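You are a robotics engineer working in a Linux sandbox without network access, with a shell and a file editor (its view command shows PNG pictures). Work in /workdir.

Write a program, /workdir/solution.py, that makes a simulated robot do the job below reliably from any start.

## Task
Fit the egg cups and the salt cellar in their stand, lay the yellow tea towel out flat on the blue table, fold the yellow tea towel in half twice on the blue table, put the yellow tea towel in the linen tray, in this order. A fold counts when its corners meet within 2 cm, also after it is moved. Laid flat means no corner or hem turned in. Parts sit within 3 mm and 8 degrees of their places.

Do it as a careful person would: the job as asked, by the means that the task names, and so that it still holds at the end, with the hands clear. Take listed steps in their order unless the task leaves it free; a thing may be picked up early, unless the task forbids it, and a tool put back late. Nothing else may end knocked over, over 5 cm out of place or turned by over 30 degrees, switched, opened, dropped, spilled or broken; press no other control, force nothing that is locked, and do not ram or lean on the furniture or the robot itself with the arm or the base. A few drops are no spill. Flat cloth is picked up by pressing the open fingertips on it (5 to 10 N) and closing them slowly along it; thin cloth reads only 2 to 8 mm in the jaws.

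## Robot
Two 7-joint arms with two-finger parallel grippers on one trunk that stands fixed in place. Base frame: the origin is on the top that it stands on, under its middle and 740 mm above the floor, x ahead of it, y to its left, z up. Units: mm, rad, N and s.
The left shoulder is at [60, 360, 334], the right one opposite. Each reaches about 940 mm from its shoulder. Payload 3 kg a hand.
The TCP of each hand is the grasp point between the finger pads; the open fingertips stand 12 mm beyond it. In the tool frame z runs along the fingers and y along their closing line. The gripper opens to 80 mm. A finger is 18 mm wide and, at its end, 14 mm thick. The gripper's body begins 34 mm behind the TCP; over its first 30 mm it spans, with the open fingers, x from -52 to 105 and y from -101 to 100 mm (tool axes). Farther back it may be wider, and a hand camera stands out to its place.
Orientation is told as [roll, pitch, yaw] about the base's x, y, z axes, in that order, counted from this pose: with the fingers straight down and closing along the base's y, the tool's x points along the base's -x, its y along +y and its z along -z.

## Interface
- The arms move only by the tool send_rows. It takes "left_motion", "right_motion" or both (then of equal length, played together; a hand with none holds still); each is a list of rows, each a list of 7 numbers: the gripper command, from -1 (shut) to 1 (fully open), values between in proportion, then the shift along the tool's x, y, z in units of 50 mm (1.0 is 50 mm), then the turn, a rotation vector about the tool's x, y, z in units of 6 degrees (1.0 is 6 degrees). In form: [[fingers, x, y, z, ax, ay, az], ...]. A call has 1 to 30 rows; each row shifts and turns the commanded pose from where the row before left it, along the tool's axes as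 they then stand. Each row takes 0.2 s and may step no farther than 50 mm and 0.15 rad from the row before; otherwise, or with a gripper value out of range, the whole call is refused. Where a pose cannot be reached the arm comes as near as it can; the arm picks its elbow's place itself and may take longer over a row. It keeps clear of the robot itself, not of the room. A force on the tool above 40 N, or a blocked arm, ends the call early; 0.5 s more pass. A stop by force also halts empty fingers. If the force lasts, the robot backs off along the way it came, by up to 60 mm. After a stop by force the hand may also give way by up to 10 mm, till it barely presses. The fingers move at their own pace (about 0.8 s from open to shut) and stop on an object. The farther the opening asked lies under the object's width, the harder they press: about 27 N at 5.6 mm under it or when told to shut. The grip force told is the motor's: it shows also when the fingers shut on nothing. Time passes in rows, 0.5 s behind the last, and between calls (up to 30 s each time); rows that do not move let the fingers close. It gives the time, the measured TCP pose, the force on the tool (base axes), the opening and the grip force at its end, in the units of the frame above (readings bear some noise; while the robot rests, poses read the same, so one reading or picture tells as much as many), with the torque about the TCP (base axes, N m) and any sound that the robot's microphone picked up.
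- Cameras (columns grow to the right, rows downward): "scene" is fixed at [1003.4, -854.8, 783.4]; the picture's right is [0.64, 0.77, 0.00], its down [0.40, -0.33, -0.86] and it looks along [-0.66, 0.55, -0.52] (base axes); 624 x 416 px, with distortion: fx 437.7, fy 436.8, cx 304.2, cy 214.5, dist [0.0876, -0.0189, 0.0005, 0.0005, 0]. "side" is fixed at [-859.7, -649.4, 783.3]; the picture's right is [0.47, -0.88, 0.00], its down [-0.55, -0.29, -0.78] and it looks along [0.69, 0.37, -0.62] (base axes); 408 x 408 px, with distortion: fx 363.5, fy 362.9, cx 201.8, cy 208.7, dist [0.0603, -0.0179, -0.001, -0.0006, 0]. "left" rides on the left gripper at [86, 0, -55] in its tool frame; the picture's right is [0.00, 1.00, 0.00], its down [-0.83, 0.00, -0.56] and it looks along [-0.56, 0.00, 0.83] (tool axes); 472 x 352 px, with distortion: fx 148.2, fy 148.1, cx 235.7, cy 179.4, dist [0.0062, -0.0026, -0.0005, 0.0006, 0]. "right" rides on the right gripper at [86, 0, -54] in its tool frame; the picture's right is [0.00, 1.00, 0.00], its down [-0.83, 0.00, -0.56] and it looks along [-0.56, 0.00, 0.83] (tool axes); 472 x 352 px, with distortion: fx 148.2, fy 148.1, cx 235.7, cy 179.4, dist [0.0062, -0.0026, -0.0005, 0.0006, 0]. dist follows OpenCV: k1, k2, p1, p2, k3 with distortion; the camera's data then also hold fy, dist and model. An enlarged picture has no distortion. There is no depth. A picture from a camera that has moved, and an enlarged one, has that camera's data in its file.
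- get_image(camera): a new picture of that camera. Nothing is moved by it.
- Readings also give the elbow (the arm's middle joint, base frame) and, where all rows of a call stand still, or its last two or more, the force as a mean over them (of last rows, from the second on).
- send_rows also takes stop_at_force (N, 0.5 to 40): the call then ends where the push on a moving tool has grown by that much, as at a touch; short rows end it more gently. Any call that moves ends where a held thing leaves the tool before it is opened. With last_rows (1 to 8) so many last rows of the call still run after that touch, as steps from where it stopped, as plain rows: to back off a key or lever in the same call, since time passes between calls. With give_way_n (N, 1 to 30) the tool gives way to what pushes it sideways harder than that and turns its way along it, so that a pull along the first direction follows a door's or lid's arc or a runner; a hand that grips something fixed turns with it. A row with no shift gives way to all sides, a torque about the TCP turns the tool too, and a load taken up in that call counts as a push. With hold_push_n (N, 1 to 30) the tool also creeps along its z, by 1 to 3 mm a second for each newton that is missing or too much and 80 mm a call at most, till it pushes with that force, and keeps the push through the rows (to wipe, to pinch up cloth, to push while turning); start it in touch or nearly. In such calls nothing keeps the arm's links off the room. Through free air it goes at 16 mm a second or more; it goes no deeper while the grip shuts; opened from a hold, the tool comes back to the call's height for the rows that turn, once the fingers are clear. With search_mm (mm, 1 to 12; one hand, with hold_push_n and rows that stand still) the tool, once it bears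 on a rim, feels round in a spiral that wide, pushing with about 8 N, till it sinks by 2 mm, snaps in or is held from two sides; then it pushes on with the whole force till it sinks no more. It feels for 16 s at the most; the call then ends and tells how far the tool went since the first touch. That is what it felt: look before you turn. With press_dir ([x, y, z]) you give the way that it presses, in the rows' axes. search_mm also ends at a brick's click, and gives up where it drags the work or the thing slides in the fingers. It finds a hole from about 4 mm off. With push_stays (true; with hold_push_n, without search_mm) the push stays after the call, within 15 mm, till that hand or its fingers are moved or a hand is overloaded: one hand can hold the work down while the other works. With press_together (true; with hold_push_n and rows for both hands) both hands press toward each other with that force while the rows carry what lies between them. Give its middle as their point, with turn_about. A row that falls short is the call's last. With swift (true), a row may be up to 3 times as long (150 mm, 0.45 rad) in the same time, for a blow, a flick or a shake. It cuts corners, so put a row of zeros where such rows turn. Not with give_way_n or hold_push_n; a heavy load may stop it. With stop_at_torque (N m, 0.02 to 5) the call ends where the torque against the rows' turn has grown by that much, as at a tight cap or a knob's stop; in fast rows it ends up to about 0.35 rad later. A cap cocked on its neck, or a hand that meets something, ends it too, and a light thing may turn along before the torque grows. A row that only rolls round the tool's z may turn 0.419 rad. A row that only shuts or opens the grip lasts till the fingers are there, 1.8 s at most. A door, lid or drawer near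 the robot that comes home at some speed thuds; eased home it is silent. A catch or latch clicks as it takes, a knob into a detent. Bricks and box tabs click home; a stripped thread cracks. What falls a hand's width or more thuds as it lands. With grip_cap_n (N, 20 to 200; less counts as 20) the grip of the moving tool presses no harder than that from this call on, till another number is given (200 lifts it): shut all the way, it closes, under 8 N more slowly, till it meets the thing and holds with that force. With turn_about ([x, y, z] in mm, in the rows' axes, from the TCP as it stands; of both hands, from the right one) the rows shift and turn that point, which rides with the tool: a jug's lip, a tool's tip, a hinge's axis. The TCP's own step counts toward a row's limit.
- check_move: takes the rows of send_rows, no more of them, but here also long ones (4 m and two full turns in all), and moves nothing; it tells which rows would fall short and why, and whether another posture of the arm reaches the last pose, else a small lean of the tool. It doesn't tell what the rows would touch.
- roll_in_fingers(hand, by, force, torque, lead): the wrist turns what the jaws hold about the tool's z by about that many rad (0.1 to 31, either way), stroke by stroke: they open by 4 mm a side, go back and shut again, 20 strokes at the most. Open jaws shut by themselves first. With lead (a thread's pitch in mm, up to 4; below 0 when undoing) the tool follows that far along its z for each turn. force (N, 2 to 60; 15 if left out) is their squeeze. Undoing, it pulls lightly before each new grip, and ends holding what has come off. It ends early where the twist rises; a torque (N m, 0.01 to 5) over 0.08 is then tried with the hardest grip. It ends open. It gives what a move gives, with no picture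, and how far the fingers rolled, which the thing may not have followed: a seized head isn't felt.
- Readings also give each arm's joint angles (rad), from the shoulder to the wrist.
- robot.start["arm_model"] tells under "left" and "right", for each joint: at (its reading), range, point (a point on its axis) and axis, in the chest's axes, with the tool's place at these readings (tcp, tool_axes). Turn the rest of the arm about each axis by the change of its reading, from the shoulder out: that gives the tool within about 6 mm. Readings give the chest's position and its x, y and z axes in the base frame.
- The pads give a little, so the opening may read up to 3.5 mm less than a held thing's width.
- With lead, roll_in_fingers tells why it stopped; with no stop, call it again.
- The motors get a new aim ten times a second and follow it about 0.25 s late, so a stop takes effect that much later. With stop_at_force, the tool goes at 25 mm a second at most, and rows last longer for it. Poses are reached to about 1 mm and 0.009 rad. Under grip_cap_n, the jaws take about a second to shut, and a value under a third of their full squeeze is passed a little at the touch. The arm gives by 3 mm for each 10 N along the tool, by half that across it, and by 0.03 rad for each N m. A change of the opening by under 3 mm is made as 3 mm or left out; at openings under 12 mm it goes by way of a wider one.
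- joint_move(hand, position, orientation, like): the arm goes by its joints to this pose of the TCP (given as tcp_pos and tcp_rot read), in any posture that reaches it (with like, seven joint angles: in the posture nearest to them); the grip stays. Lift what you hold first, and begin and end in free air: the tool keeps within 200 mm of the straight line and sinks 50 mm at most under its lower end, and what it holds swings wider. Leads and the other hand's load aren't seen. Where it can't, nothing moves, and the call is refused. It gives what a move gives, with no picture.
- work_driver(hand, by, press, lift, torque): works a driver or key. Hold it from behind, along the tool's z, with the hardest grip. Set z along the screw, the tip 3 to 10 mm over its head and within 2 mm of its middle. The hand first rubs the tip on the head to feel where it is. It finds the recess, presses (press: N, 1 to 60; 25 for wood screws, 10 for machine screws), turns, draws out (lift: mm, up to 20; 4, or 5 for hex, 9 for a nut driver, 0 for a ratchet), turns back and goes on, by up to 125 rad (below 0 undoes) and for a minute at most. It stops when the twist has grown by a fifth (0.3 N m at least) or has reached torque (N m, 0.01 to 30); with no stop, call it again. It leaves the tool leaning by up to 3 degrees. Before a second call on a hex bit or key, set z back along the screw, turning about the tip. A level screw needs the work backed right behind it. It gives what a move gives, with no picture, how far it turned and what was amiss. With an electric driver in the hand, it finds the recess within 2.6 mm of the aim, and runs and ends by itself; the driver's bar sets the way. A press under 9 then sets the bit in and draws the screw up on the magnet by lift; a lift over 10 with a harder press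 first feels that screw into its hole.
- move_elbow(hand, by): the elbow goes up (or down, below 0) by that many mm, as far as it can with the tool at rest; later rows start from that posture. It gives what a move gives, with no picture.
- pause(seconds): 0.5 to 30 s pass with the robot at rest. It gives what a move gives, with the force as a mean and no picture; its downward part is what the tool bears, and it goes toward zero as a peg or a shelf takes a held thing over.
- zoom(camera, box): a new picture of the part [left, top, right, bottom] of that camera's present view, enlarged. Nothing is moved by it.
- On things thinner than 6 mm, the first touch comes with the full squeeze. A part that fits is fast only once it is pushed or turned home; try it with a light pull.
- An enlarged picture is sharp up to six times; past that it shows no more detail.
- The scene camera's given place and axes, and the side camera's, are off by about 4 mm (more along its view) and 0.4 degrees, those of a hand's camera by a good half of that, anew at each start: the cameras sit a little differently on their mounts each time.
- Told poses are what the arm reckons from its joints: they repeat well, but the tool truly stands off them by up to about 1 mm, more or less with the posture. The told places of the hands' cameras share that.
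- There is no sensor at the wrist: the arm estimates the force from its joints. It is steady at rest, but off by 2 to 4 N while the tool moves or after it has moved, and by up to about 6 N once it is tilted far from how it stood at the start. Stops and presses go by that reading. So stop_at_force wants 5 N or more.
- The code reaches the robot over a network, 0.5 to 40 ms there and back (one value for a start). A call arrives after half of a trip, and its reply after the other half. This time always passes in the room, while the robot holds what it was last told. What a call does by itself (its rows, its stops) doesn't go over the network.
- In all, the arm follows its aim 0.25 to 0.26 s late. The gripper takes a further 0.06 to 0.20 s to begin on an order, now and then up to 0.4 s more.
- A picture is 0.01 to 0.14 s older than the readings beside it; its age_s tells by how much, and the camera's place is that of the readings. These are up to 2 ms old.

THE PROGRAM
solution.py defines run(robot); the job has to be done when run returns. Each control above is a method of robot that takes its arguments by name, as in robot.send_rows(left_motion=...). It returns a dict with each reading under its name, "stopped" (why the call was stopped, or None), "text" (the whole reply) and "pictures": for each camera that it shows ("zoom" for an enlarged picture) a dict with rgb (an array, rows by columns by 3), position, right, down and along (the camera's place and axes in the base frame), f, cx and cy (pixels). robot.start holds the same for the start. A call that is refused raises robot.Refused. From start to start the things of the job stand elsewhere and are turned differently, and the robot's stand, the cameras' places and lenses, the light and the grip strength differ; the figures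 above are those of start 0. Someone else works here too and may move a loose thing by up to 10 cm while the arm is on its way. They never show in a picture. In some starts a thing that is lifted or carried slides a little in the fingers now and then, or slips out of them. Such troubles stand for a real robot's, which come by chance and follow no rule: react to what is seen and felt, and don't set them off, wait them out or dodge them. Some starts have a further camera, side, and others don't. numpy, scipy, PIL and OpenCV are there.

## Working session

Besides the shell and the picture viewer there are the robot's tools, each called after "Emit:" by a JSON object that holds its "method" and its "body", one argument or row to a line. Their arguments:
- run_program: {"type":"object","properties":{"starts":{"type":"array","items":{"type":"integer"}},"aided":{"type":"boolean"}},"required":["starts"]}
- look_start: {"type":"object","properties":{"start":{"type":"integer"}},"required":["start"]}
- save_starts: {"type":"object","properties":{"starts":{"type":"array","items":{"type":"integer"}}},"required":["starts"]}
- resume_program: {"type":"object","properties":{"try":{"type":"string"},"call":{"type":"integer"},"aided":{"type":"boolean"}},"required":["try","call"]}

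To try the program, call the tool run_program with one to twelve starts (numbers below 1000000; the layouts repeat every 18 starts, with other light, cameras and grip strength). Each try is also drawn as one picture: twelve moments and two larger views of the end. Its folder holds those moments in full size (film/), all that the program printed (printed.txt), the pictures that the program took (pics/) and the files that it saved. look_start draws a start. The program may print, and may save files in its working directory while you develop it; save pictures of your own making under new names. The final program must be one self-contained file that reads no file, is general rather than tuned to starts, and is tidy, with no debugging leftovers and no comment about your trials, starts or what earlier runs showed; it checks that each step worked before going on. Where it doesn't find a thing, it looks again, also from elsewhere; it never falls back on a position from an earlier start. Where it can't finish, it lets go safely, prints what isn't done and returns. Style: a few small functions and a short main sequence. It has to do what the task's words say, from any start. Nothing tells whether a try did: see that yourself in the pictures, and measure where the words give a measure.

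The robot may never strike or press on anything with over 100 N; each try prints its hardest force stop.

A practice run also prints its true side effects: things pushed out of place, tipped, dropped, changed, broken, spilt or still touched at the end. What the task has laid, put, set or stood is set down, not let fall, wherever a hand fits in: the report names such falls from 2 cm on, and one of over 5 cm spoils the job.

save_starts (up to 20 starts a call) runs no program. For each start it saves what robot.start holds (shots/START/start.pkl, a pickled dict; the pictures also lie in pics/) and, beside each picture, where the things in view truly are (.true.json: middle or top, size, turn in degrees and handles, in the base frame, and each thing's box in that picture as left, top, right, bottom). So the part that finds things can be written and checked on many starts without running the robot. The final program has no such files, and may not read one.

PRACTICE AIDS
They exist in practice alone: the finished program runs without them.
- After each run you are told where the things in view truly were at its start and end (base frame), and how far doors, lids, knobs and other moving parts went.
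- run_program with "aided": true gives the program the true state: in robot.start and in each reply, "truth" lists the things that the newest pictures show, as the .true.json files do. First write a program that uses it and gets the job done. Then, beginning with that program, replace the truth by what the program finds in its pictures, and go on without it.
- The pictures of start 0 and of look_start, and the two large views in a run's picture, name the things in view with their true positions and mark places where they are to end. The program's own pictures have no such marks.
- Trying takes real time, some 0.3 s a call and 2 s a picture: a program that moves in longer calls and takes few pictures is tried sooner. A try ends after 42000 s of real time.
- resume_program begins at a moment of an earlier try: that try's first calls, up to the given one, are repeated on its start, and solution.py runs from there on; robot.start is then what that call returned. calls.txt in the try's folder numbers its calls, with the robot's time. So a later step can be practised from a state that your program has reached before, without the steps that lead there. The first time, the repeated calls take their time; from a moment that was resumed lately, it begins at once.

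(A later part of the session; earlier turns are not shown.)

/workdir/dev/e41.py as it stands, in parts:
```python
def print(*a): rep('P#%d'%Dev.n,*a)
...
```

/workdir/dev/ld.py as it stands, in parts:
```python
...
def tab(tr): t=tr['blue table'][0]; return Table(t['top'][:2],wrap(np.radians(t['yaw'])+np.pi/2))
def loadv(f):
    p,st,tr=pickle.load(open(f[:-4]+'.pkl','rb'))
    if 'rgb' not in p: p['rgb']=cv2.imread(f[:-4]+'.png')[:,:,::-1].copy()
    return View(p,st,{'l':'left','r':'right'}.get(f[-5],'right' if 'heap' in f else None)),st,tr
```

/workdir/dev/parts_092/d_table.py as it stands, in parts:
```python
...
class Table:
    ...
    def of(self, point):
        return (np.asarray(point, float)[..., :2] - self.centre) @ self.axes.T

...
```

```bash
cd /workdir/dev; sed -n 361,700p parts/f2_towel.py
```

```text
        span = stretch_diagonal(rig, table, 320)
        lay_flaps(rig, table, span)
        if span > 550:
            return
        let_go(rig, table)
        patch, way = survey(rig, table), (1.0, 0.3 - 0.6 * (attempt % 2))
    raise Trouble("two corners of the towel cannot be got")


def upper_flap(rig, table):
    """The hand on whose side the upper of the two flaps lies: its checks run on where the two overlap."""
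    patch = towel_in(fixed_views(rig, square(table.at((220, MIDDLE)), 230, 0)), table)
    tips = {h: patch.farthest(FLAP_WAYS[h], 22.0) for h in HANDS}
    overlap = patch.checks((tips["left"] + tips["right"]) / 2 - [130, 0])
    return min(HANDS, key=lambda h: abs(patch.checks(tips[h] - [48, -14 * SIDE[h]]) - overlap))


def lay_out_by_flap(rig, table, hand):
    """One hand gives up its end of the diagonal for the flap on its side. The two then hold a long edge."""
    let_go(rig, table, [hand])
    take_tip(rig, table, hand, FLAP_WAYS[hand], MIDDLE, toward=table.of(rig.aim[OTHER[hand]]))
    check_hold(rig)
    lay_out(rig, table)


def lay_out(rig, table):
    """Lets the towel hang from the long hem between the hands, and draws it out till that is over the front edge."""
    lift(rig, table, HANDS, 90)
    for z in (230, 390)[int(hold(rig, table)[0][0] > 190):]:
        follow(rig, [table.pair(np.array([200.0, MIDDLE]), min(hold(rig, table)[1], 430), z)])
        straighten(rig, table)
    span = stretch(rig, table, 496) - 14
    if span < 375:
        raise Trouble("the hands do not hold the long edge of the towel")
    lay(rig, table, span, [(0, 390), (-20, 355), (30, 318), (180, 195), (330, 72), (FRONT + 25, 32)])
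    rig.grip(HANDS, 30.0)
    rig.rise(HANDS, 30)


def pinch_corners(rig, table, patch, ends, beside=14, depths=(0, 5, 12)):
    """Takes the long hem that far beside a corner with each of these hands. One that misses tries again, farther in."""
    along = {h: unit(patch.tips[3 - k] - patch.tips[k]) for h, k in ends.items()}
    inward, hands = {h: across(along[h]) * (-1) ** k for h, k in ends.items()}, list(ends)
    for deeper in depths:
        spots = {h: (patch.tips[ends[h]] + along[h] * (beside + deeper) + inward[h] * (18 + deeper), inward[h]) for h in hands}
        rig.go({h: [table.pose(h, spots[h][0], 130, angle_of(along[h]))] for h in hands})
        hands = pinch(rig, table, spots, 50.0 + deeper, roll=0.025)
        if not hands:
            return True
        let_go(rig, table, hands)
        patch = survey(rig, table, hands)
    let_go(rig, table)
    return False


def relay_by_diagonal(rig, table, patch, sound):
    """Hangs the towel from the far corner on its sound side and from the opposite one, so that the others fall open."""
    other = OTHER[sound]
    if pinch_corners(rig, table, patch, {sound: FAR_CORNER[sound]}):
        rig.shift([sound], *np.array([-45.0, -55 * SIDE[sound]]) @ table.axes, 30)
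        if pinch_corners(rig, table, patch, {other: NEAR_CORNER[other]}, depths=(9, 5, 12)):
            lay_flaps(rig, table, stretch_diagonal(rig, table, 470))
            lay_out_by_flap(rig, table, other)


def stroke(rig, table, patch, ends, within, draw_to=None):
    """Strokes shut fingers out to that far within corners. There they press down or, without a halt, draw those to an x."""
    paths = {}
    for h, k in ends.items():
        points = patch.corners[k] - np.outer((within + 46, within + 12, within), turned(unit(QUARTERS[k]), patch.turn))
        if draw_to is not None:
            way = max(patch.corners[k, 0] - draw_to, 12.0)
            points = np.vstack([points, points[-1] - np.outer((12, way, way + 12), (1, 0))]) + (4, 0)
        last = table.pose(h, points[-1], 15, -SIDE[h] * np.pi / 2)
        paths[h] = [np.r_[table.at(point), tip_drop(last) + z, last[3:]] for point, z in zip(points, (11, 9, 3.5, -0.8, -0.8, 7))]
    rig.opening.update(dict.fromkeys(ends, 0.0))
    rig.go({h: [table.pose(h, table.of(path[0]), 100, -SIDE[h] * np.pi / 2)] for h, path in paths.items()})
    rig.come_down({h: path[0] for h, path in paths.items()})
    if not rig.move({h: path[1:] for h, path in paths.items()}, step=7.5) and draw_to is None:
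        rig.press(dict.fromkeys(ends, 1.1))
    rig.rise(ends, 35)
    rig.opening.update(dict.fromkeys(ends, 40.0))
    lift(rig, table, ends, 130)


def smooth_out(rig, table):
    """Draws the towel in over the front edge, which opens its hem, and presses down curled corners. Tells how it lies."""
    patch = survey(rig, table)
    for _ in range(2):
        if patch.area > 0.55 * TOWEL.prod() and patch.tips[:, 0].max() > FRONT - 5 and patch.corners[::3, 0].max() > NEAR_HEM + 5:
            stroke(rig, table, patch, NEAR_CORNER, 30, NEAR_HEM)
            patch = survey_laid(rig, table)
    if patch.is_flat() or patch.flaws().max() > 21 or patch.curls.max() < 5:
        return patch
    for ends in (FAR_CORNER, NEAR_CORNER):
        curled = {h: k for h, k in ends.items() if patch.curls[k] > 5}
        if curled:
            stroke(rig, table, patch, curled, 6)
    return survey(rig, table)


def flatten(rig, table, patch, way):
    """Lays the towel out flat, however it lies on the table. While it is not, it is turned over and laid out anew."""
    fresh, held, turns = None, True, 0
    if patch.area < 0.85 * TOWEL.prod() or patch.misfit(TOWEL) > 45:
        hold_corners(rig, table, patch, way)
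        fresh = upper_flap(rig, table)
        lay_out_by_flap(rig, table, fresh)
    for _ in range(RELAYS):
        patch = smooth_out(rig, table)
        if patch.is_flat():
            return patch
        if patch.area < 0.7 * TOWEL.prod():
            break
        if turns > (0 if patch.is_gathered() else 2):
            sound = min(HANDS, key=lambda h: patch.curls[FAR_CORNER[h]] - 10 * (h == fresh))
            relay_by_diagonal(rig, table, patch, sound)
            fresh, turns = OTHER[sound], 0
        else:
            held, turns = pinch_corners(rig, table, patch, NEAR_CORNER if held else FAR_CORNER, 31), turns + 1
            if held:
                lay_out(rig, table)
    raise Trouble("the towel does not lie flat")


# ---------------------------------------------------------------- folding the towel and putting it away

ONCE_FOLDED, TWICE_FOLDED = np.array([257.0, 355.0]), np.array([256.0, 179.0])
SLANT = 0.13
TRAY_BEHIND = np.array([3.0, 95.0, np.pi / 2])


def pinch_middle(rig, table, patch):
    """Takes the flat towel by the line that halves it, with the left hand near and the right one far."""
    way, hands = unit(patch.far - patch.near), HANDS
    ends = {"left": patch.brink(patch.near, way), "right": patch.brink(patch.far, -way)}
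    follow(rig, [table.pair((patch.near + patch.far) / 2, TOWEL[0] - 28, 200, turn) for turn in (0.4, 0.8, 1.2, 1.57)])
    for inset in (14, 18, 22):
        hands = pinch(rig, table, {h: (ends[h] + SIDE[h] * inset * way, across(way)) for h in hands}, 58.0)
        if not hands:
            return
        let_go(rig, table, hands, 58.0)
    raise Trouble("the towel cannot be picked up by its middle")


def hang_over_edge(rig, pair, centre, turn, z, y):
    """Takes the towel, hanging, out beyond the front edge, and turns it to face that. pair gives the hands' poses."""
    rig.raise_elbows()
    out = np.array([FRONT + 55, y])
    follow(rig, [pair(centre + (out - centre) * k * k, z, turn * (1 - k)) for k in np.linspace(0, 1, 7)[1:]], 40.0)
    rig.raise_elbows()
    check_hold(rig)


def fold_once(rig, table, patch):
    """Lets the towel hang from its middle, and draws it in over the front edge till just one corner stands over."""
    pinch_middle(rig, table, patch)
    (centre, span, turn), y = hold(rig, table), max(table.of(holes_of(table.stand, CUP))[:, 1].max() + 292, -10.0)

    def pair(xy, z, turn):
        return table.pair(xy, span + 2, z, turn)

    follow(rig, [pair(centre, z, turn) for z in (128, 300)])
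    hang_over_edge(rig, pair, centre, turn, 300, y + 30)
    follow(rig, [pair((FRONT + 55, y + 30), 135, 0.0)] + [pair((143, y) + out * heading(SLANT), z, SLANT)
                                                          for out, z in ((215, 110), (72, 55), (20, 30), (0, 22))], 28.0)
    check_hold(rig)
    rig.grip(HANDS, 24.0)
    rig.shift(HANDS, *-36 * heading(SLANT + table.angle), 14, step=10.0)
    patch = survey(rig, table, middle=y + 10, spread=165.0)
    if patch.misfit(ONCE_FOLDED) > 10:
        raise Trouble("the first fold is not true")
    return patch


def edge_pose(table, x, y, z, opening):
    """A pose of the right hand from beyond the front edge, with the tip of its lower finger at that point."""
    xy = table.at((FRONT + x, y))
    p = pose(xy, z, wrist_yaw("right", xy, np.pi / 2 + table.angle), -0.74 * table.axes[0])
    return shifted(p, *axes_of(p) @ [0.0, opening / 2, -12.0])


def grip_edge(rig, table, y):
    """Takes all the layers of the edge that stands over, by their faces."""
    hand = "right"
    joints, costs = present_space(rig, table, hand).best_postures(edge_pose(table, 30, y, 90, 80)[None, None])
    if not np.isfinite(costs[0]) or not travel(rig, table, hand, joints[0]):
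        raise Trouble("the right arm cannot get to the table's edge")
    rig.opening[hand] = 80.0
    rig.go({hand: [edge_pose(table, 64, y, 15, 80)]})
    rig.go({hand: [edge_pose(table, x, y, -36, 80) for x in (53, 8)]}, step=15.0)
    rig.go({hand: [edge_pose(table, x, y, z, 80) for x, z in ((6, 3), (0, 8))]}, step=6.0)
    rig.jaws({hand: [70, 60, 50, 40, 30, 20, 12]}, {hand: axes_of(rig.aim[hand])[:, 1] / 2})
    rig.grip([hand], 0.0)


def take_right_edge(rig, table, patch, layers, inset):
    """Takes the folded towel by its right edge. The left hand scoops up the corner at which the fold ties its layers."""
    for deeper in (0, 4, -2, 8):
        rest(rig, table, "right")
        far, near = patch.corners[2:]
        along = unit(far - near)
        point = patch.brink(near + 22 * along, across(along)) + (9 + deeper) * across(along)
        rig.go({"left": [table.pose("left", point, 200, 0.0)]})
        if not pinch(rig, table, {"left": (point, across(along))}, 42.0, layers, roll=0.09, sweep=-1.0, rise=17.0):
            grip_edge(rig, table, far[1] + inset)
            break
        let_go(rig, table, ["left"], 24.0)
        patch = survey(rig, table, middle=patch.near[1], spread=165.0)
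    check_hold(rig)
    return patch


def fold_again(rig, table, patch):
    """Carries the right edge of the doubled towel over onto its left one; the right hand turns over with it."""
    near_left, far_left, _, near_right = take_right_edge(rig, table, patch, 2, 16.0).corners
    first, turn = dict(rig.aim), angle_of(-across(near_left - near_right))
    grips = {h: turned(table.of(first[h]) - near_right, -turn) for h in HANDS}
    ends = {"left": lifted(near_left + turned(grips["left"] * [1, -1] + (0, 16), turn), 22.0),
            "right": lifted(near_left + (grips["right"][0] + 3) * unit(far_left - near_left) - 13 * across(heading(turn)), 25.0)}
    shares = np.linspace(0, 1, 13)[1:]
    fullness = np.where(shares < 0.5, 1.4, 1.15)
    arch = 150 * (1 - abs(2 * shares - 1) ** fullness) ** (1 / fullness)
    paths = {}
    for h, lean in (("left", (0.0, 0.0)), ("right", (-0.65, 0.2))):
        last = pose(table.at(ends[h][:2]), ends[h][2], first[h][3], np.array(lean) @ table.axes)
        paths[h] = first[h] + shares[:, None] * (last - first[h])
        paths[h][:, 2] += arch * (0.92 if h == "left" else 1.0)
    paths["right"][:, 3] -= np.interp(shares, (0, 0.2, 0.7, 1), (0, 1.1, 1.7, 2.7))
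    rig.go(paths, 24.0)
    check_hold(rig)
    rig.jaws({"left": [24.0], "right": [16.0]})
    away = np.r_[45 * table.axes[0], 15.0, 0.0, 0.25 * table.axes[0]]
    rig.go({"right": [rig.aim["right"] + away], "left": [shifted(rig.aim["left"], dz=30)]}, 14.0)
    rest(rig, table, "left")
    return twice_folded(rig, table)


def twice_folded(rig, table):
    patch = survey(rig, table)
    if patch.misfit(TWICE_FOLDED) > 13:
        raise Trouble("the second fold is not true")
    return patch


def draw_to_edge(rig, table, patch):
    """Sets the fingertips on the folded towel, by its fold, and draws it along till that stands over the front edge."""
    hand, (far, near) = "right", patch.corners[2:]
    along = unit(far - near)
    low = table.pose(hand, near + 165 * along + 18 * across(along), 21, angle_of(across(along)))
    rig.opening[hand] = 44.0
    rig.go({hand: [shifted(low, dz=70)]})
    rig.go({hand: [low]}, step=18.0)
    rig.press({hand: 1.6})
    way = (FRONT + 48 - TWICE_FOLDED[0] - near[0]) * along @ table.axes
    rig.move({hand: [rig.aim[hand] + [*way, -0.3, -0.08, 0.0, 0.0]]}, step=5.0)
    rig.rise([hand], 40)


def load_tray(rig, table):
    """Brings the tray up behind the folded towel, lets that hang from its fold and draws it in over the rim."""
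    slide_tray(rig, table, (135.0, 430.0, 0.1), (128.0, 425.0, 1.4), (45.0, 408.0, 1.4), (12.0, 260.0, 1.5), TRAY_BEHIND)
    take_right_edge(rig, table, twice_folded(rig, table), 3, 22.0)
    (centre, span, turn), (middle, angle) = hold(rig, table), table.tray
    aside = 114 - span / 2

    def pair(xy, z, turn):
        way = heading(np.pi / 2 + turn)
        twist, lean = [np.interp(z, (35, 90, 190), values) for values in ((0.0, 0.3, 0.75), (0.22, 0.25, 0.25))]
        return {"left": table.pose("left", xy + way * span / 2, z, turn - np.pi / 2, True, -0.2 * way),
                "right": table.pose("right", xy - way * span / 2, z, turn - twist, True, lean * way + 0.2 * across(way))}

    follow(rig, [pair(centre + (-20, 70), 190, turn)], 30.0)
    hang_over_edge(rig, pair, centre + (-20, 70), turn, 190, middle[1] + aside)
    follow(rig, [pair((x, middle[1] + aside), z, 0.0) for x, z in ((FRONT + 55, 93), (FRONT - 10, 75), (270, 55), (190, 60))], 28.0)
    follow(rig, [pair(middle + turned((aside, inward), angle), z, angle - np.pi / 2)
                 for inward, z in ((-145, 75), (-80, 85), (10, 70), (49, 48), (62, 34))], 20.0)
    check_hold(rig)
    rig.jaws({"left": [30.0], "right": [56.0]})
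    rig.rise(HANDS, 36)
    rig.shift(HANDS, *70 * table.axes[0], 80)


def towel_in_tray(view, table):
    """The towel in and round the tray, in the tray's frame. It is told from the wood by being lighter."""
    grid = lattice(-TRAY_HALF - 60, TRAY_HALF + 60, 1.5)
    colour, seen = top_view([view], lifted(table.at(table.tray[0] + turned(grid, table.tray[1])), TRAY_FLOOR + 4))
    green, warm = colour[..., 0] + colour[..., 2] / 3, seen & (colour[..., 1] > 0.25)
    yellow = cv2.morphologyEx((warm & (colour[..., 1] > 0.6) & (colour[..., 2] > 0.5)).astype(np.uint8), cv2.MORPH_OPEN, disc(3))
    wood = warm & (inside(grid, 0, 0, TRAY_HALF) > 0) & (cv2.dilate(yellow, disc(12)) == 0)
    light = warm & (green > (np.median(green[yellow > 0]) + np.median(green[wood])) / 2) if yellow.any() else yellow > 0
    cloth = (light.astype(np.uint8) | yellow) & cv2.dilate(yellow, disc(30))
    return Patch(grid, main_part(cv2.morphologyEx(cloth, cv2.MORPH_OPEN, disc(2)), yellow), colour)


def check_tray(rig, table):
    rest(rig, table, "right")
    patch = towel_in_tray(see_tray(rig, table), table)
    if (abs(patch.points) > TRAY_HALF + 3).any():
        raise Trouble("the towel does not lie within the tray")
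    return patch


def check_folds(patch):
    """A layer that has slid shows as a step at a corner of the open side, or as too wide a towel."""
    if patch.misfit(TWICE_FOLDED) > 9 or patch.curls[2:].max() > 10 or patch.sides[::2].max() > 187:
        raise Trouble("the folds have not held")


def empty_tray(rig, table):
    """Draws the towel out of the tray, if it is there, and leaves it on the table."""
    for _ in range(3):
        rest(rig, table, "right")
        view = see_tray(rig, table)
        try:
            points = towel_in_tray(view, table).points
        except Trouble:
            return
        points = points[(abs(points) < TRAY_HALF - 35).all(1)]
        if len(points) < 100:
            return
        point = table.tray[0] + turned(nearest(points, points.mean(0)), table.tray[1])
        rig.go({"left": [table.pose("left", point, 170, -np.pi / 2)]})
        if not pinch(rig, table, {"left": (point, np.array([1.0, 0.0]))}, 50.0, layers=6, wary=True):
            rig.go({"left": [table.pose("left", xy, z, -np.pi / 2, True) for xy, z in ((point, 480), ((290, -60), 480), ((290, -60), 130))]})
        let_go(rig, table, ["left"])
```

```bash
cd /workdir/dev; cat lg.sh; for s in 234 240 242 247 250 253 251; do echo == $s; grep -E '^(F2|DR|LD|FOLD1|intray|P#|CAP|EXC|PARTS|!)' ../runs/093_start$s/rep.txt | cut -c1-220; done
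```

```text
#!/bin/bash
# lg.sh run start from to [keep-q]
awk -v a="#$3" -v b="#$(($4+1))" '$1==a{p=1} $1==b{p=0} p' ../runs/$1_start$2/log.txt | grep -v '^   C\|^>> travel\|^corners\|^\[\[' | sed -E "s/send_rows t [0-9.]* //; s/joint_mov t [0-9.]*/J/; s/ e\[[^]]*\]//g; $([ -z "$5" ] && echo 's/ q\[[^]]*\]//g;') s/([0-9]{2})\.[0-9]([] ])/\1\2/g" | cut -c1-${6:-200}
== 234
P#222 Beginning again with the towel, because a corner of the towel cannot be picked up
FOLD1 [6,7]
F2 G13 x[0,1,-2,-8] y[0,-4,-4,-9] z[1,3,6,7]
DR G14 x[0,2,-3,-7] y[0,-4,-3,-10] z[1,2,6,7] [[133,167],[163,-10]]
LD G19 x[0,3,-7,2] y[0,3,13,18] z[6,8,12,12]
intray [179,254,180,261] m3 curl[3,16,13,5] [-143,-89] [121,100]
P#486 Beginning again with the towel, because the folds have not held
intray [179,254,181,261] m4 curl[3,17,13,5] [-143,-89] [121,100]
!69 N  #728 pinch_middle
FOLD1 [9,11]
F2 G11 x[0,1,6,-2] y[0,-2,-2,-5] z[1,4,6,11]
CAP
CAP
EXC #800 KeyError('cap') ['run', 'g', 'slide_tray', 'rest', 'g', 'travel', '<genexpr>', 'step_to', 'dc', 'capped']
== 240
P#10 Looking again, because the part is not in the fingers
P#26 Looking again, because the fingers met something on their way to an egg cup
P#45 Looking again, because the fingers met something on their way to an egg cup
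P#64 Looking again, because the fingers met something on their way to an egg cup
P#83 Looking again, because the fingers met something on their way to an egg cup
PARTS FAILED
!40 N  #205 slide_tray
!40 N  #239 slide_tray
P#240 Beginning again with the towel, because the tray cannot be brought to its place
!54 N  #285 slide_tray
P#286 Beginning again with the towel, because the tray cannot be brought to its place
!40 N  #315 slide_tray
P#332 Beginning again with the towel, because the tray cannot be brought to its place
!40 N  #345 slide_tray
!40 N  #353 slide_tray
!40 N  #361 slide_tray
!40 N  #377 slide_tray
P#378 Beginning again with the towel, because the tray cannot be brought to its place
P#385 The job is not done: the towel is not folded and in the tray
== 242
!48 N  #307 pinch_corners
FOLD1 [4,9]
F2 G9 x[0,4,3,-1] y[0,-1,-1,-6] z[1,2,5,8]
DR G9 x[0,5,3,0] y[0,-1,-1,-7] z[1,2,4,7] [[110,174],[144,-2]]
LD G12 x[0,3,0,-6] y[0,-2,4,4] z[6,8,10,12]
intray [177,252,176,252] m3 curl[3,7,7,14] [-143,-78] [118,102]
P#449 Beginning again with the towel, because the folds have not held
intray [176,252,176,251] m3 curl[3,6,6,14] [-143,-77] [118,102]
!44 N  #631 pinch_corners
!46 N  #632 pinch_corners
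!57 N  #670 pinch_corners
!50 N  #672 pinch_corners
CAP
CAP
EXC #800 KeyError('cap') ['run', 'g', 'slide_tray', 'rest', 'g', 'travel', '<genexpr>', 'step_to', 'dc', 'capped']
== 247
!50 N  #273 pinch_corners
FOLD1 [3,16]
F2 G7 x[0,1,1,-2] y[0,-3,1,-2] z[1,3,4,7]
DR G5 x[0,1,1,1] y[0,-3,2,-2] z[-2,0,1,3] [[142,177],[163,3]]
LD G17 x[0,3,10,6] y[0,2,13,14] z[6,7,9,11]
intray [179,257,175,259] m2 curl[3,5,5,6] [-144,-77] [122,122]
P#445 Beginning again with the towel, because the towel does not lie within the tray
intray [179,258,175,259] m2 curl[3,6,5,6] [-144,-72] [122,122]
!57 N  #618 pinch_corners
!79 N  #619 pinch_corners
!48 N  #620 pinch_corners
P#676 Beginning again with the towel, because a hand cannot get to its place
P#724 Beginning again with the towel, because stopped in row 2 (right hand): the arm was blocked (arm near the robot's body); the commanded pose is now the measured one
FOLD1 [8,10]
F2 G14 x[0,4,5,-5] y[0,-3,-5,-11] z[4,6,11,11]
CAP
CAP
EXC #800 KeyError('cap') ['run', 'g', 'slide_tray', 'rest', 'move', 'dc', 'capped']
== 250
P#11 Looking again, because the part is not in the fingers
P#39 Looking again, because the fingers met something on their way to an egg cup
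P#189 Looking again, because the fingers met something on their way to an egg cup
P#208 Looking again, because the fingers met something on their way to an egg cup
P#229 Looking again, because the fingers met something on their way to an egg cup
PARTS FAILED
!51 N  #372 pinch_middle
FOLD1 [5,7]
F2 G13 x[0,0,3,-5] y[0,6,12,9] z[1,2,4,6]
DR G12 x[0,-1,3,1] y[0,7,11,5] z[1,2,4,6] [[124,188],[139,9]]
LD G16 x[0,9,13,9] y[0,1,7,12] z[6,7,8,11]
intray [186,255,178,254] m3 curl[3,2,3,5] [-137,-96] [128,104]
intray [179,254,176,255] m2 curl[4,3,21,6] [-137,-90] [139,97]
== 253
P#18 Looking again, because the part is not in the fingers
P#54 Looking again, because the part is not in the fingers
P#87 Looking again, because the part is not in the fingers
P#188 Looking again, because the part is not in the fingers
PARTS FAILED
FOLD1 [3,7]
F2 G14 x[0,1,6,-7] y[0,4,1,6] z[1,2,3,6]
P#630 Beginning again with the towel, because the second fold is not true
intray [19,133,33,138] m103 curl[0,8,12,0] [-76,-178] [74,-140]
!45 N  #749 pinch_middle
FOLD1 [6,9]
CAP
F2 G10 x[0,2,8,2] y[0,6,-1,4] z[1,2,4,5]
CAP
EXC #800 KeyError('cap') ['run', 'g', 'slide_tray', 'rest', 'g', 'travel', '<genexpr>', 'step_to', 'dc', 'capped']
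== 251
P#203 Beginning again with the towel, because a corner of the towel cannot be picked up
P#275 Beginning again with the towel, because a corner of the towel cannot be picked up
FOLD1 [2,16]
F2 G14 x[0,-1,5,1] y[0,4,-2,-5] z[1,2,4,13]
DR G12 x[0,-1,1,2] y[0,3,1,-5] z[1,2,3,11] [[124,159],[160,-12]]
LD G11 x[0,6,8,2] y[0,0,7,6] z[6,7,8,15]
intray [178,253,175,255] m3 curl[3,1,7,4] [-137,-84] [124,94]
intray [183,253,179,264] m7 curl[5,5,7,12] [-134,-98] [146,98]
```

```bash
cd /workdir/dev; cat e41.py e30.py trace.py; cat build.sh
```

```text
def print(*a): rep('P#%d'%Dev.n,*a)
_fs=fill_stand
def fill_stand(rig,T):
    try: _fs(rig,T)
    except Trouble as e: rep('PARTS FAILED'); T.stand=true_stand(); rest(rig,T,'left')
SURVEYS=7
def stack(): c=tc(); c=c[np.argsort(c[:,2])]; return 'G%d x%s y%s z%s'%(max(eval(gaps())),S(c[:,0]-c[0,0]),S(c[:,1]-c[0,1]),S(c[:,2]))
_fo2=fold_once
def fold_once(rig,T,p):
    Dev.trace=1
    try: return _fo2(rig,T,p)
    except Trouble: Dev.trace=0; raise
_fa2=fold_again
def fold_again(rig,T,p):
    try: p=_fa2(rig,T,p)
    except Trouble: Dev.trace=0; raise
    finally: rep('F2',stack())
    return p
watch('draw_to_edge'); watch('twice_folded',lambda r,*a: Dev.tag=='load_tray' and rep('DR',stack(),S(r.corners[[0,3]])))
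watch('load_tray',lambda *a: (setattr(Dev,'trace',0),rep('LD',stack())))
class Enough(BaseException): pass
_c3=Rig.call
def capped(self,name,**k):
    if Dev.n>=CAP: rep('CAP'); raise KeyError('cap')
    return _c3(self,name,**k)
Rig.call=capped; CAP=800
ROUNDS=4
watch('towel_in_tray',lambda p,v,T: rep('intray',sizes(p),'m%d'%p.misfit(TWICE_FOLDED),'curl'+S(p.curls),S(p.points.min(0)),S(p.points.max(0))))
watch('empty_tray')
def _ck(r,rig,T):
    rep('CHECK',stack()); c=tc().mean(0); old=Dev.tag; Dev.tag='loose'; look(rig,'left',square(T.at(c[:2]+[-35,35]),75,10)); Dev.tag=old
watch('check_tray',_ck)
_run=run
@guarded
def run(robot):
    _run(robot); rig=Rig(robot); snap(rig,'end',Dev.table.tray[0],0,220); tell('END',gaps(),'t',int(Dev.time))
_dc=Rig.call
def dc(self,name,**k):
    r=_dc(self,name,**k); Dev.time=r.get('t',getattr(Dev,'time',0)); return r
Rig.call=dc
watch('take_right_edge',lambda r,rig,*a: rep('grips',rig.width('left'),rig.width('right')))
_c2=Rig.call
def traced(self,name,**k):
    r=_c2(self,name,**k)
    if getattr(Dev,'trace',0) and name=='send_rows': log('   C',S(tc()))
    return r
Rig.call=traced
#!/bin/bash
cd /workdir/dev; cat parts/*.py devlib.py "$@" > ../solution.py; (cd /tmp; python3 -c "import runpy; runpy.run_path('/workdir/solution.py'); print('loads')"); date
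```

```bash
cd /workdir/dev; cat t84.py; cat ld.py; cat devlib.py | head -150
```

```text
# tray views: extents vs truth
from ld import *
import re,glob
ims=[]
for d in sorted(sum([glob.glob('/workdir/runs/%s_start*/'%r) for r in sys.argv[1:]],[])):
    try: L=open(d+'log.txt').read()
    except: continue
    for m in re.finditer('REP LD',L):
        n=re.findall(r'(s\d+_\w+_l)\n',L[m.start():])
        if not n: continue
        v,st,tr=loadv(d+n[0]+'.png')[:3]; T=tab(tr); t=tr['linen tray inside'][0]
        T.tray=(T.of(t['top']),wrap(np.radians(t["yaw"])-T.angle+np.pi/2,1.57,np.pi))
        c=np.array(tr['yellow tea towel'][0]['own_corners'])
        try: p=towel_in_tray(v,T)
        except Exception as e: print(d,e); continue
        C=turned(turned(T.of(c)-T.tray[0],-T.tray[1]),-p.turn); o=np.argsort(c[:,2]); C=C[o]; z=c[o,2]
        G=max(length(c[:,None]-c).max(),0); Gxy=length(C[:,None]-C).max()
        if G>60: continue
        q=turned(p.points,-p.turn); lo,hi=q.min(0),q.max(0)
        print(d[14:17],d[-4:-1],'G%2d xy%2d'%(G,Gxy),'dl%2d dw%2d'%tuple(np.ptp(C,axis=0)),'box %d %d'%tuple(hi-lo),'area %.3f'%(p.area/TOWEL.prod()*4),'m%d'%p.misfit(TWICE_FOLDED),p.curls.astype(int),p.sides.astype(int))
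        g=lattice((-165,-120),(165,120),0.85); im=rgb_of(v.sample(lifted(T.at(T.tray[0]+turned(g,T.tray[1])),9.))[0]).copy()
        for x in turned(T.of(c)-T.tray[0],-T.tray[1]): k=((x-(-165,-120))/.85).astype(int); cv2.circle(im,(int(k[1]),int(k[0])),2,(255,0,0),-1)
        cv2.putText(im,d[-4:-1]+' G%d'%G,(5,18),0,.6,(0,0,255),2)
        if d[14:17]==sys.argv[-1]: ims.append(im)
tile(ims,4)
import glob,pickle,json,sys
for _f in sorted(glob.glob('/workdir/dev/parts/*.py')): exec(compile(open(_f).read(),_f,'exec'))
np.set_printoptions(precision=2,suppress=True,linewidth=200)
def tile(ims,cols,out='/workdir/dev/v.png'):
    H=max(i.shape[0] for i in ims); W=max(i.shape[1] for i in ims); ims=[np.pad(i if i.ndim==3 else np.dstack([i]*3),((0,H-i.shape[0]+2),(0,W-i.shape[1]+2),(0,0))) for i in ims]
    ims+=[ims[0]*0]*(-len(ims)%cols); cv2.imwrite(out,np.vstack([np.hstack(ims[i:i+cols]) for i in range(0,len(ims),cols)])[:,:,::-1].astype(np.uint8))
def rgb_of(c):
    l,w,y=np.moveaxis(c,-1,0); g=l+y/3; r=l-y/6+w/2; b=l-y/6-w/2
    return np.clip(np.exp(np.dstack([r,g,b]))-6,0,255).astype(np.uint8)
def tab(tr): t=tr['blue table'][0]; return Table(t['top'][:2],wrap(np.radians(t['yaw'])+np.pi/2))
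def loadv(f):
    p,st,tr=pickle.load(open(f[:-4]+'.pkl','rb'))
    if 'rgb' not in p: p['rgb']=cv2.imread(f[:-4]+'.png')[:,:,::-1].copy()
    return View(p,st,{'l':'left','r':'right'}.get(f[-5],'right' if 'heap' in f else None)),st,tr

# ======================= development only
import os, time, builtins, traceback, pickle
np.set_printoptions(precision=1, suppress=True, linewidth=200, formatter={'float': lambda v: '%.1f' % v, 'int': lambda v: '%d' % v})
def log(*a):
    with open('log.txt', 'a') as f: builtins.print(*a, file=f)
def rep(*a):
    log('REP',*a)
    with open('rep.txt','a') as f: builtins.print(*a,file=f)
def S(a): return str(np.round(np.asarray(a,float)).astype(int).tolist()).replace(' ','')
try: START = int(os.getcwd().split('start')[-1])
except Exception: START = 0
VAR = START // 18
class Dev:
    truth = {}; n = 0; t0 = time.time(); k = 0; tag = ''; table = None; cams = {}
def note_truth(r):
    for name in {t['name'] for t in r.get('truth') or []}:
        Dev.truth[name] = [t for t in r['truth'] if t['name'] == name]
_call = Rig.call
def dev_call(self, name, **k):
    t = time.time(); r = _call(self, name, **k); note_truth(r); Dev.n += 1
    if name == 'check_move':
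        if 'short' in r['text']: log('#%d' % Dev.n, 'check', r['text'][:260].replace('\n', ' | '))
    elif name in ('zoom','get_image'):
        p=next(iter(r['pictures'].values())) if name=='get_image' else r['pictures']['zoom']; Dev.k+=1; f='s%02d_%s_%s'%(Dev.k,Dev.tag,k['camera'][0])
        cv2.imwrite(f+'.png',np.ascontiguousarray(p['rgb'][:,:,::-1])); log('#%d'%Dev.n,f)
        pickle.dump(({a:b for a,b in p.items() if a!='rgb'},{a:b for a,b in self.state.items() if a not in('pictures','truth')},dict(Dev.truth)),open(f+'.pkl','wb'))
    elif 'left_tcp_pos' in r:
        hs = [h for h in HANDS if h + '_motion' in k or k.get('hand') == h] or list(HANDS); T=Dev.table
        def P(h):
            m=self.measured(h); return np.r_[T.of(m),m[2],np.degrees(m[3]-T.angle),np.degrees(m[4:]@T.axes.T)] if T else np.r_[m[:3],np.degrees(m[3:])]
        log('#%d' % Dev.n, name[:9], 't', r['t'], *['%s %s F%s w%s/%s q%s e%s' % (h[0], P(h), S(r[h + '_wrist_force']), r[h + '_width'], r[h + '_grip_force'], str([round(float(v), 2) for v in r[h + '_joint angles']]).replace(' ', ''), S(r[h + '_elbow'])) for h in hs],
            (r['stopped'] or '')[:90], *[(a, r[a]) for a in r if name!='move_elbow' and any(w in a for w in('reach','short','sound','heard'))])
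        if r['stopped'] and 'its limit' in r['stopped']: rep('!%s #%d'%(r['stopped'].split(' at ')[1][:5],Dev.n),Dev.tag)
    return r
Rig.call = dev_call
def snap(rig, tag, xy=(190,100), z=0, r=380, cam='scene'):
    old=Dev.tag; Dev.tag=tag
    if cam not in Dev.cams: Dev.cams[cam] = rig.robot.start['pictures'].get(cam) or rig.call('get_image', camera=cam)['pictures'][cam]
    p = Dev.cams[cam]; d = np.r_[Dev.table.at(xy),z] - p['position']; z = d @ p['along']; u = p['f'] * (d @ p['right']) / z + p['cx']; v = p['f'] * (d @ p['down']) / z + p['cy']; w = p['f'] * r / z
    H, W = p['rgb'].shape[:2]; w=min(w,W/2); u=np.clip(u,w,W-w); v=np.clip(v,w*H/W,H-w*H/W)
    rig.call('zoom', camera=cam, box=[float(u - w), float(v - w * H / W), float(u + w), float(v + w * H / W)]); Dev.tag=old
def guarded(f):
    def run(robot):
        note_truth(robot.start)
        try: f(robot)
        except Exception as e:
            log(traceback.format_exc()); rep('EXC #%d'%Dev.n, repr(e)[:150], [x.name for x in traceback.extract_tb(e.__traceback__)][2:])
        log('REAL', int(time.time() - Dev.t0))
    return run
def true_table():
    t=Dev.truth['blue table'][0]; Dev.table=Table(t['top'][:2],wrap(np.radians(t['yaw'])+np.pi/2)); return Dev.table
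def tw(): return Dev.truth['yellow tea towel'][0]
def tc(): c=np.array(tw()['own_corners']); return np.c_[Dev.table.of(c),c[:,2]]
def tell(tag,*more):
    if 'yellow tea towel' not in Dev.truth: return rep(tag,*more)
    c=tc(); rep(tag,'#%d'%Dev.n,tw()['lies_open'],'top',int(tw()['top_z']),S([length(c[i]-c[i-1]) for i in range(4)]),*more); log('corners',S(c))
def gaps(): c=tc(); return S([length(c[i]-c[j]) for i,j in((0,3),(1,2),(0,1),(2,3),(0,2),(1,3))])
def watch(name,after=None):
    f=globals()[name]
    def g(*a,**k):
        old=Dev.tag; Dev.tag=name if name not in('survey','towel_on_table','pinch','stretch') else old; log('>>',name)
        try: r=f(*a,**k)
        finally: Dev.tag=old
        if after: after(r,*a,**k)
        return r
    globals()[name]=g
```

```bash
cd /workdir/dev; python3 t84.py 088 089 090 091 092 093
```

```text
088 204 G10 xy 7 dl 7 dw 4 box 263 179 area 1.029 m2 [2 3 5 4] [177 255 176 259]
088 205 G32 xy25 dl25 dw 7 box 267 190 area 1.068 m5 [ 1  5 13  4] [181 255 185 263]
088 212 G29 xy25 dl24 dw 6 box 270 190 area 1.083 m6 [ 1  4 10  5] [181 259 186 264]
088 216 G12 xy10 dl 9 dw 3 box 267 185 area 1.060 m4 [2 3 5 0] [179 258 180 263]
088 218 G12 xy11 dl11 dw 2 box 270 184 area 1.061 m3 [1 6 5 3] [180 258 182 261]
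088 220 G10 xy 7 dl 5 dw 4 box 270 183 area 1.016 m4 [ 3 15  0  5] [177 258 171 260]
088 226 G 9 xy 8 dl 5 dw 8 box 260 183 area 1.040 m1 [4 1 1 1] [179 255 178 258]
088 227 G19 xy12 dl12 dw 7 box 265 189 area 1.037 m2 [1 2 5 8] [178 255 177 259]
088 229 G22 xy22 dl12 dw22 box 263 198 area 1.022 m3 [ 5 14  7 23] [177 255 178 255]
088 231 G 9 xy 8 dl 3 dw 8 box 261 184 area 1.042 m2 [2 0 3 2] [178 257 175 259]
088 235 G13 xy12 dl12 dw 4 box 266 191 area 1.048 m3 [ 4 13  7  3] [179 254 181 260]
093 234 G18 xy17 dl17 dw 9 box 265 189 area 1.040 m4 [ 4 17 12  6] [178 253 180 260]
093 236 G13 xy12 dl 6 dw11 box 262 186 area 1.047 m1 [2 1 1 3] [181 255 180 254]
093 237 G11 xy 9 dl 8 dw 7 box 265 185 area 1.056 m1 [3 1 3 2] [182 256 179 258]
093 239 G18 xy14 dl14 dw 3 box 265 186 area 1.037 m3 [1 7 6 2] [179 253 181 259]
093 242 G11 xy10 dl 6 dw 8 box 256 182 area 0.999 m3 [ 2  5  5 13] [176 251 176 251]
093 243 G 8 xy 4 dl 4 dw 1 box 262 182 area 1.045 m1 [3 1 5 2] [179 255 180 258]
093 246 G12 xy12 dl 3 dw12 box 262 184 area 1.041 m2 [1 4 3 2] [179 254 179 259]
093 247 G16 xy16 dl14 dw 9 box 266 192 area 1.041 m2 [3 5 5 5] [179 257 175 259]
093 250 G15 xy15 dl12 dw12 box 260 186 area 1.030 m2 [1 2 3 3] [182 254 177 252]
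093 251 G11 xy10 dl 6 dw 8 box 259 181 area 1.007 m3 [2 3 6 3] [177 252 174 254]
```

View /workdir/dev/v.png

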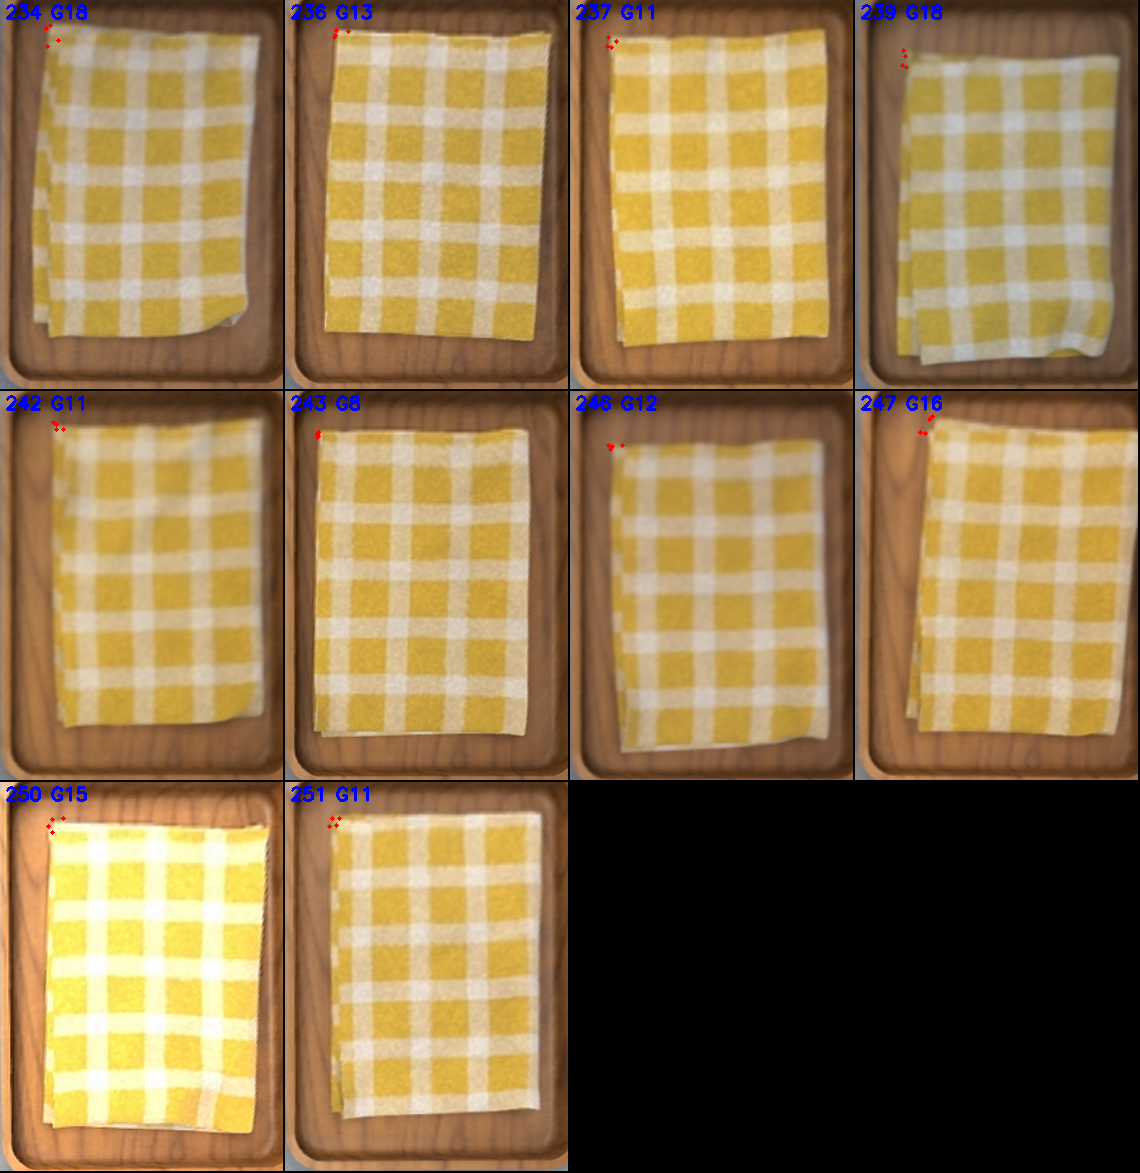

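```bash
cd /workdir/dev; ./lg.sh 093 247 405 446 "" 230 | tail -48; python3 - <<'E'
from ld import *
import re
d='/workdir/runs/093_start247/'
L=open(d+'log.txt').read()
for n,f in re.findall(r'#(\d+) (s\d+_\w+_[lr])\n',L):
    if 370<int(n)<450:
        v,st,tr=loadv(d+f+'.png'); T=tab(tr); t=tr['linen tray inside'][0]; print(n,f,T.of(t['top']),t['yaw'])
E
```

```text
>> take_right_edge
>> take_right_edge
#414 J r [-30 -849 459 240 -0.0 0.2] F[1,0,-1] w43.7/0.0 
#415 l [183 10 199 0.1 -0.1 0.3] F[-1,-2,-2] w20.0/0.1 
>> pinch
#416 l [184 10 99 7.3 -0.1 -0.2] F[1,1,0] w41.8/0.1 
#417 l [184 11 42 7.3 -0.8 5.2] F[1,0,-1] w41.8/0.0 
#418 l [184 10 19 7.3 -0.7 5.2] F[0,-1,-2] w41.8/0.1 
#419 l [183 11 18 7.3 -0.7 5.2] F[-1,-1,-2] w41.8/0.0 
#420 l [183 11 15 7.3 -0.7 5.2] F[0,-1,-1] w41.8/0.0 
#421 l [183 11 15 7.3 -0.6 5.1] F[-1,-2,0] w41.8/0.1 
#422 l [183 11 15 7.3 -0.6 4.8] F[-1,-2,2] w41.8/0.0 
#423 l [183 11 15 7.3 -0.6 4.7] F[-2,-1,5] w41.8/0.0 
#424 l [181 31 15 7.0 -0.6 5.2] F[0,-3,3] w6.7/7.7 
#425 l [181 32 15 7.0 -0.7 5.3] F[1,-2,0] w6.3/7.1 
#426 l [181 32 15 7.0 -0.7 5.3] F[0,-1,-2] w11.5/0.1 
#427 l [181 32 15 7.0 -0.7 5.3] F[0,-1,-1] w4.4/24 
#428 l [180 33 32 7.0 -0.8 5.3] F[-1,0,-1] w4.4/24 
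REP ptak l4.4/24
>> grip_edge
#429 J r [383 52 125 -269 -42 -0.2] F[0,2,1] w43.7/0.0 
#430 r [417 51 51 90 -42 -0.0] F[2,1,1] w79.5/0.0 
#431 r [361 51 0.1 90 -42 -0.2] F[4,1,-1] w79.5/0.1 
#432 r [353 51 44 90 -42 -0.1] F[2,1,0] w79.5/0.1 
#433 r [379 52 21 89 -42 0.4] F[2,2,1] w11.8/0.4 
#434 r [377 52 21 89 -42 0.4] F[0,1,2] w5.2/24 
REP grips 4.4 5.2
#435 l [161 103 190 5.8 11 1.1] F[3,0,-3] w4.4/25 r [358 122 190 53 -13 -12] F[0,1,1] w4.8/24 
>> hang_over_edge
#436 l [429 210 190 -89 -0.2 -11] F[0,-3,-1] w4.4/25 r [429 11 189 -43 -11 14] F[0,3,2] w4.8/24 
#437 l [188 210 59 -89 -0.1 -11] F[-1,-3,-2] w4.4/24 r [189 12 61 -8.1 -11 13] F[0,4,2] w4.8/25 
#438 l [-62 209 35 -90 -7.0 9.4] F[0,-9,-1] w4.4/25 r [-64 16 36 -1.3 -15 -0.4] F[2,10,5] w5.2/25 
#439 l [-63 206 36 -90 -6.8 8.9] F[-1,0,-2] w30.3/0.2 r [-64 18 37 -1.8 -15 0.3] F[-2,2,2] w56.2/0.0 
#440 l [-62 212 70 -90 -7.6 9.4] F[0,-1,-2] w30.3/0.1 r [-64 14 71 -1.0 -15 -0.8] F[-1,2,0] w56.2/0.0 
#441 l [7.7 212 150 -90 -7.4 9.8] F[-1,0,-1] w30.3/0.2 r [5.8 13 151 -1.0 -15 -0.8] F[3,2,-1] w56.2/0.1 
#442 s64_loaded_s
REP LD G17 x[0,3,10,6] y[0,2,13,14] z[6,7,9,11]
>> check_tray
#443 J r [-30 -849 460 -120 0.1 -0.1] F[1,2,2] w56.2/0.0 
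>> see_tray
#444 J l [120 95 350 -90 -0.1 0.1] F[0,-1,-2] w30.3/0.0 
#445 s65_see_tray_l
tray [-2,96,89] err [-1.9,3.1,-0.7]
>> towel_in_tray
REP intray [179,257,175,259] m2 curl[3,5,5,6] [-144,-77] [122,122]
REP P#445 Beginning again with the towel, because the towel does not lie within the tray
>> drop_towel
#446 r [-29 -849 460 -120 0.1 -0.1] F[1,2,2] w40.3/0.0 
374 s57_twice_folded_l [197. 511.] -89.0
375 s58_twice_folded_r [197. 511.] -89.0
388 s59_see_tray_l [197. 511.] -89.0
398 s60_see_tray_l [ -1. 106.] 0.0
407 s61_see_tray_l [-1. 89.] 0.0
412 s62_twice_folded_l [-1. 89.] 0.0
413 s63_twice_folded_r [-1. 89.] 0.0
445 s65_see_tray_l [-1. 89.] 0.0
```

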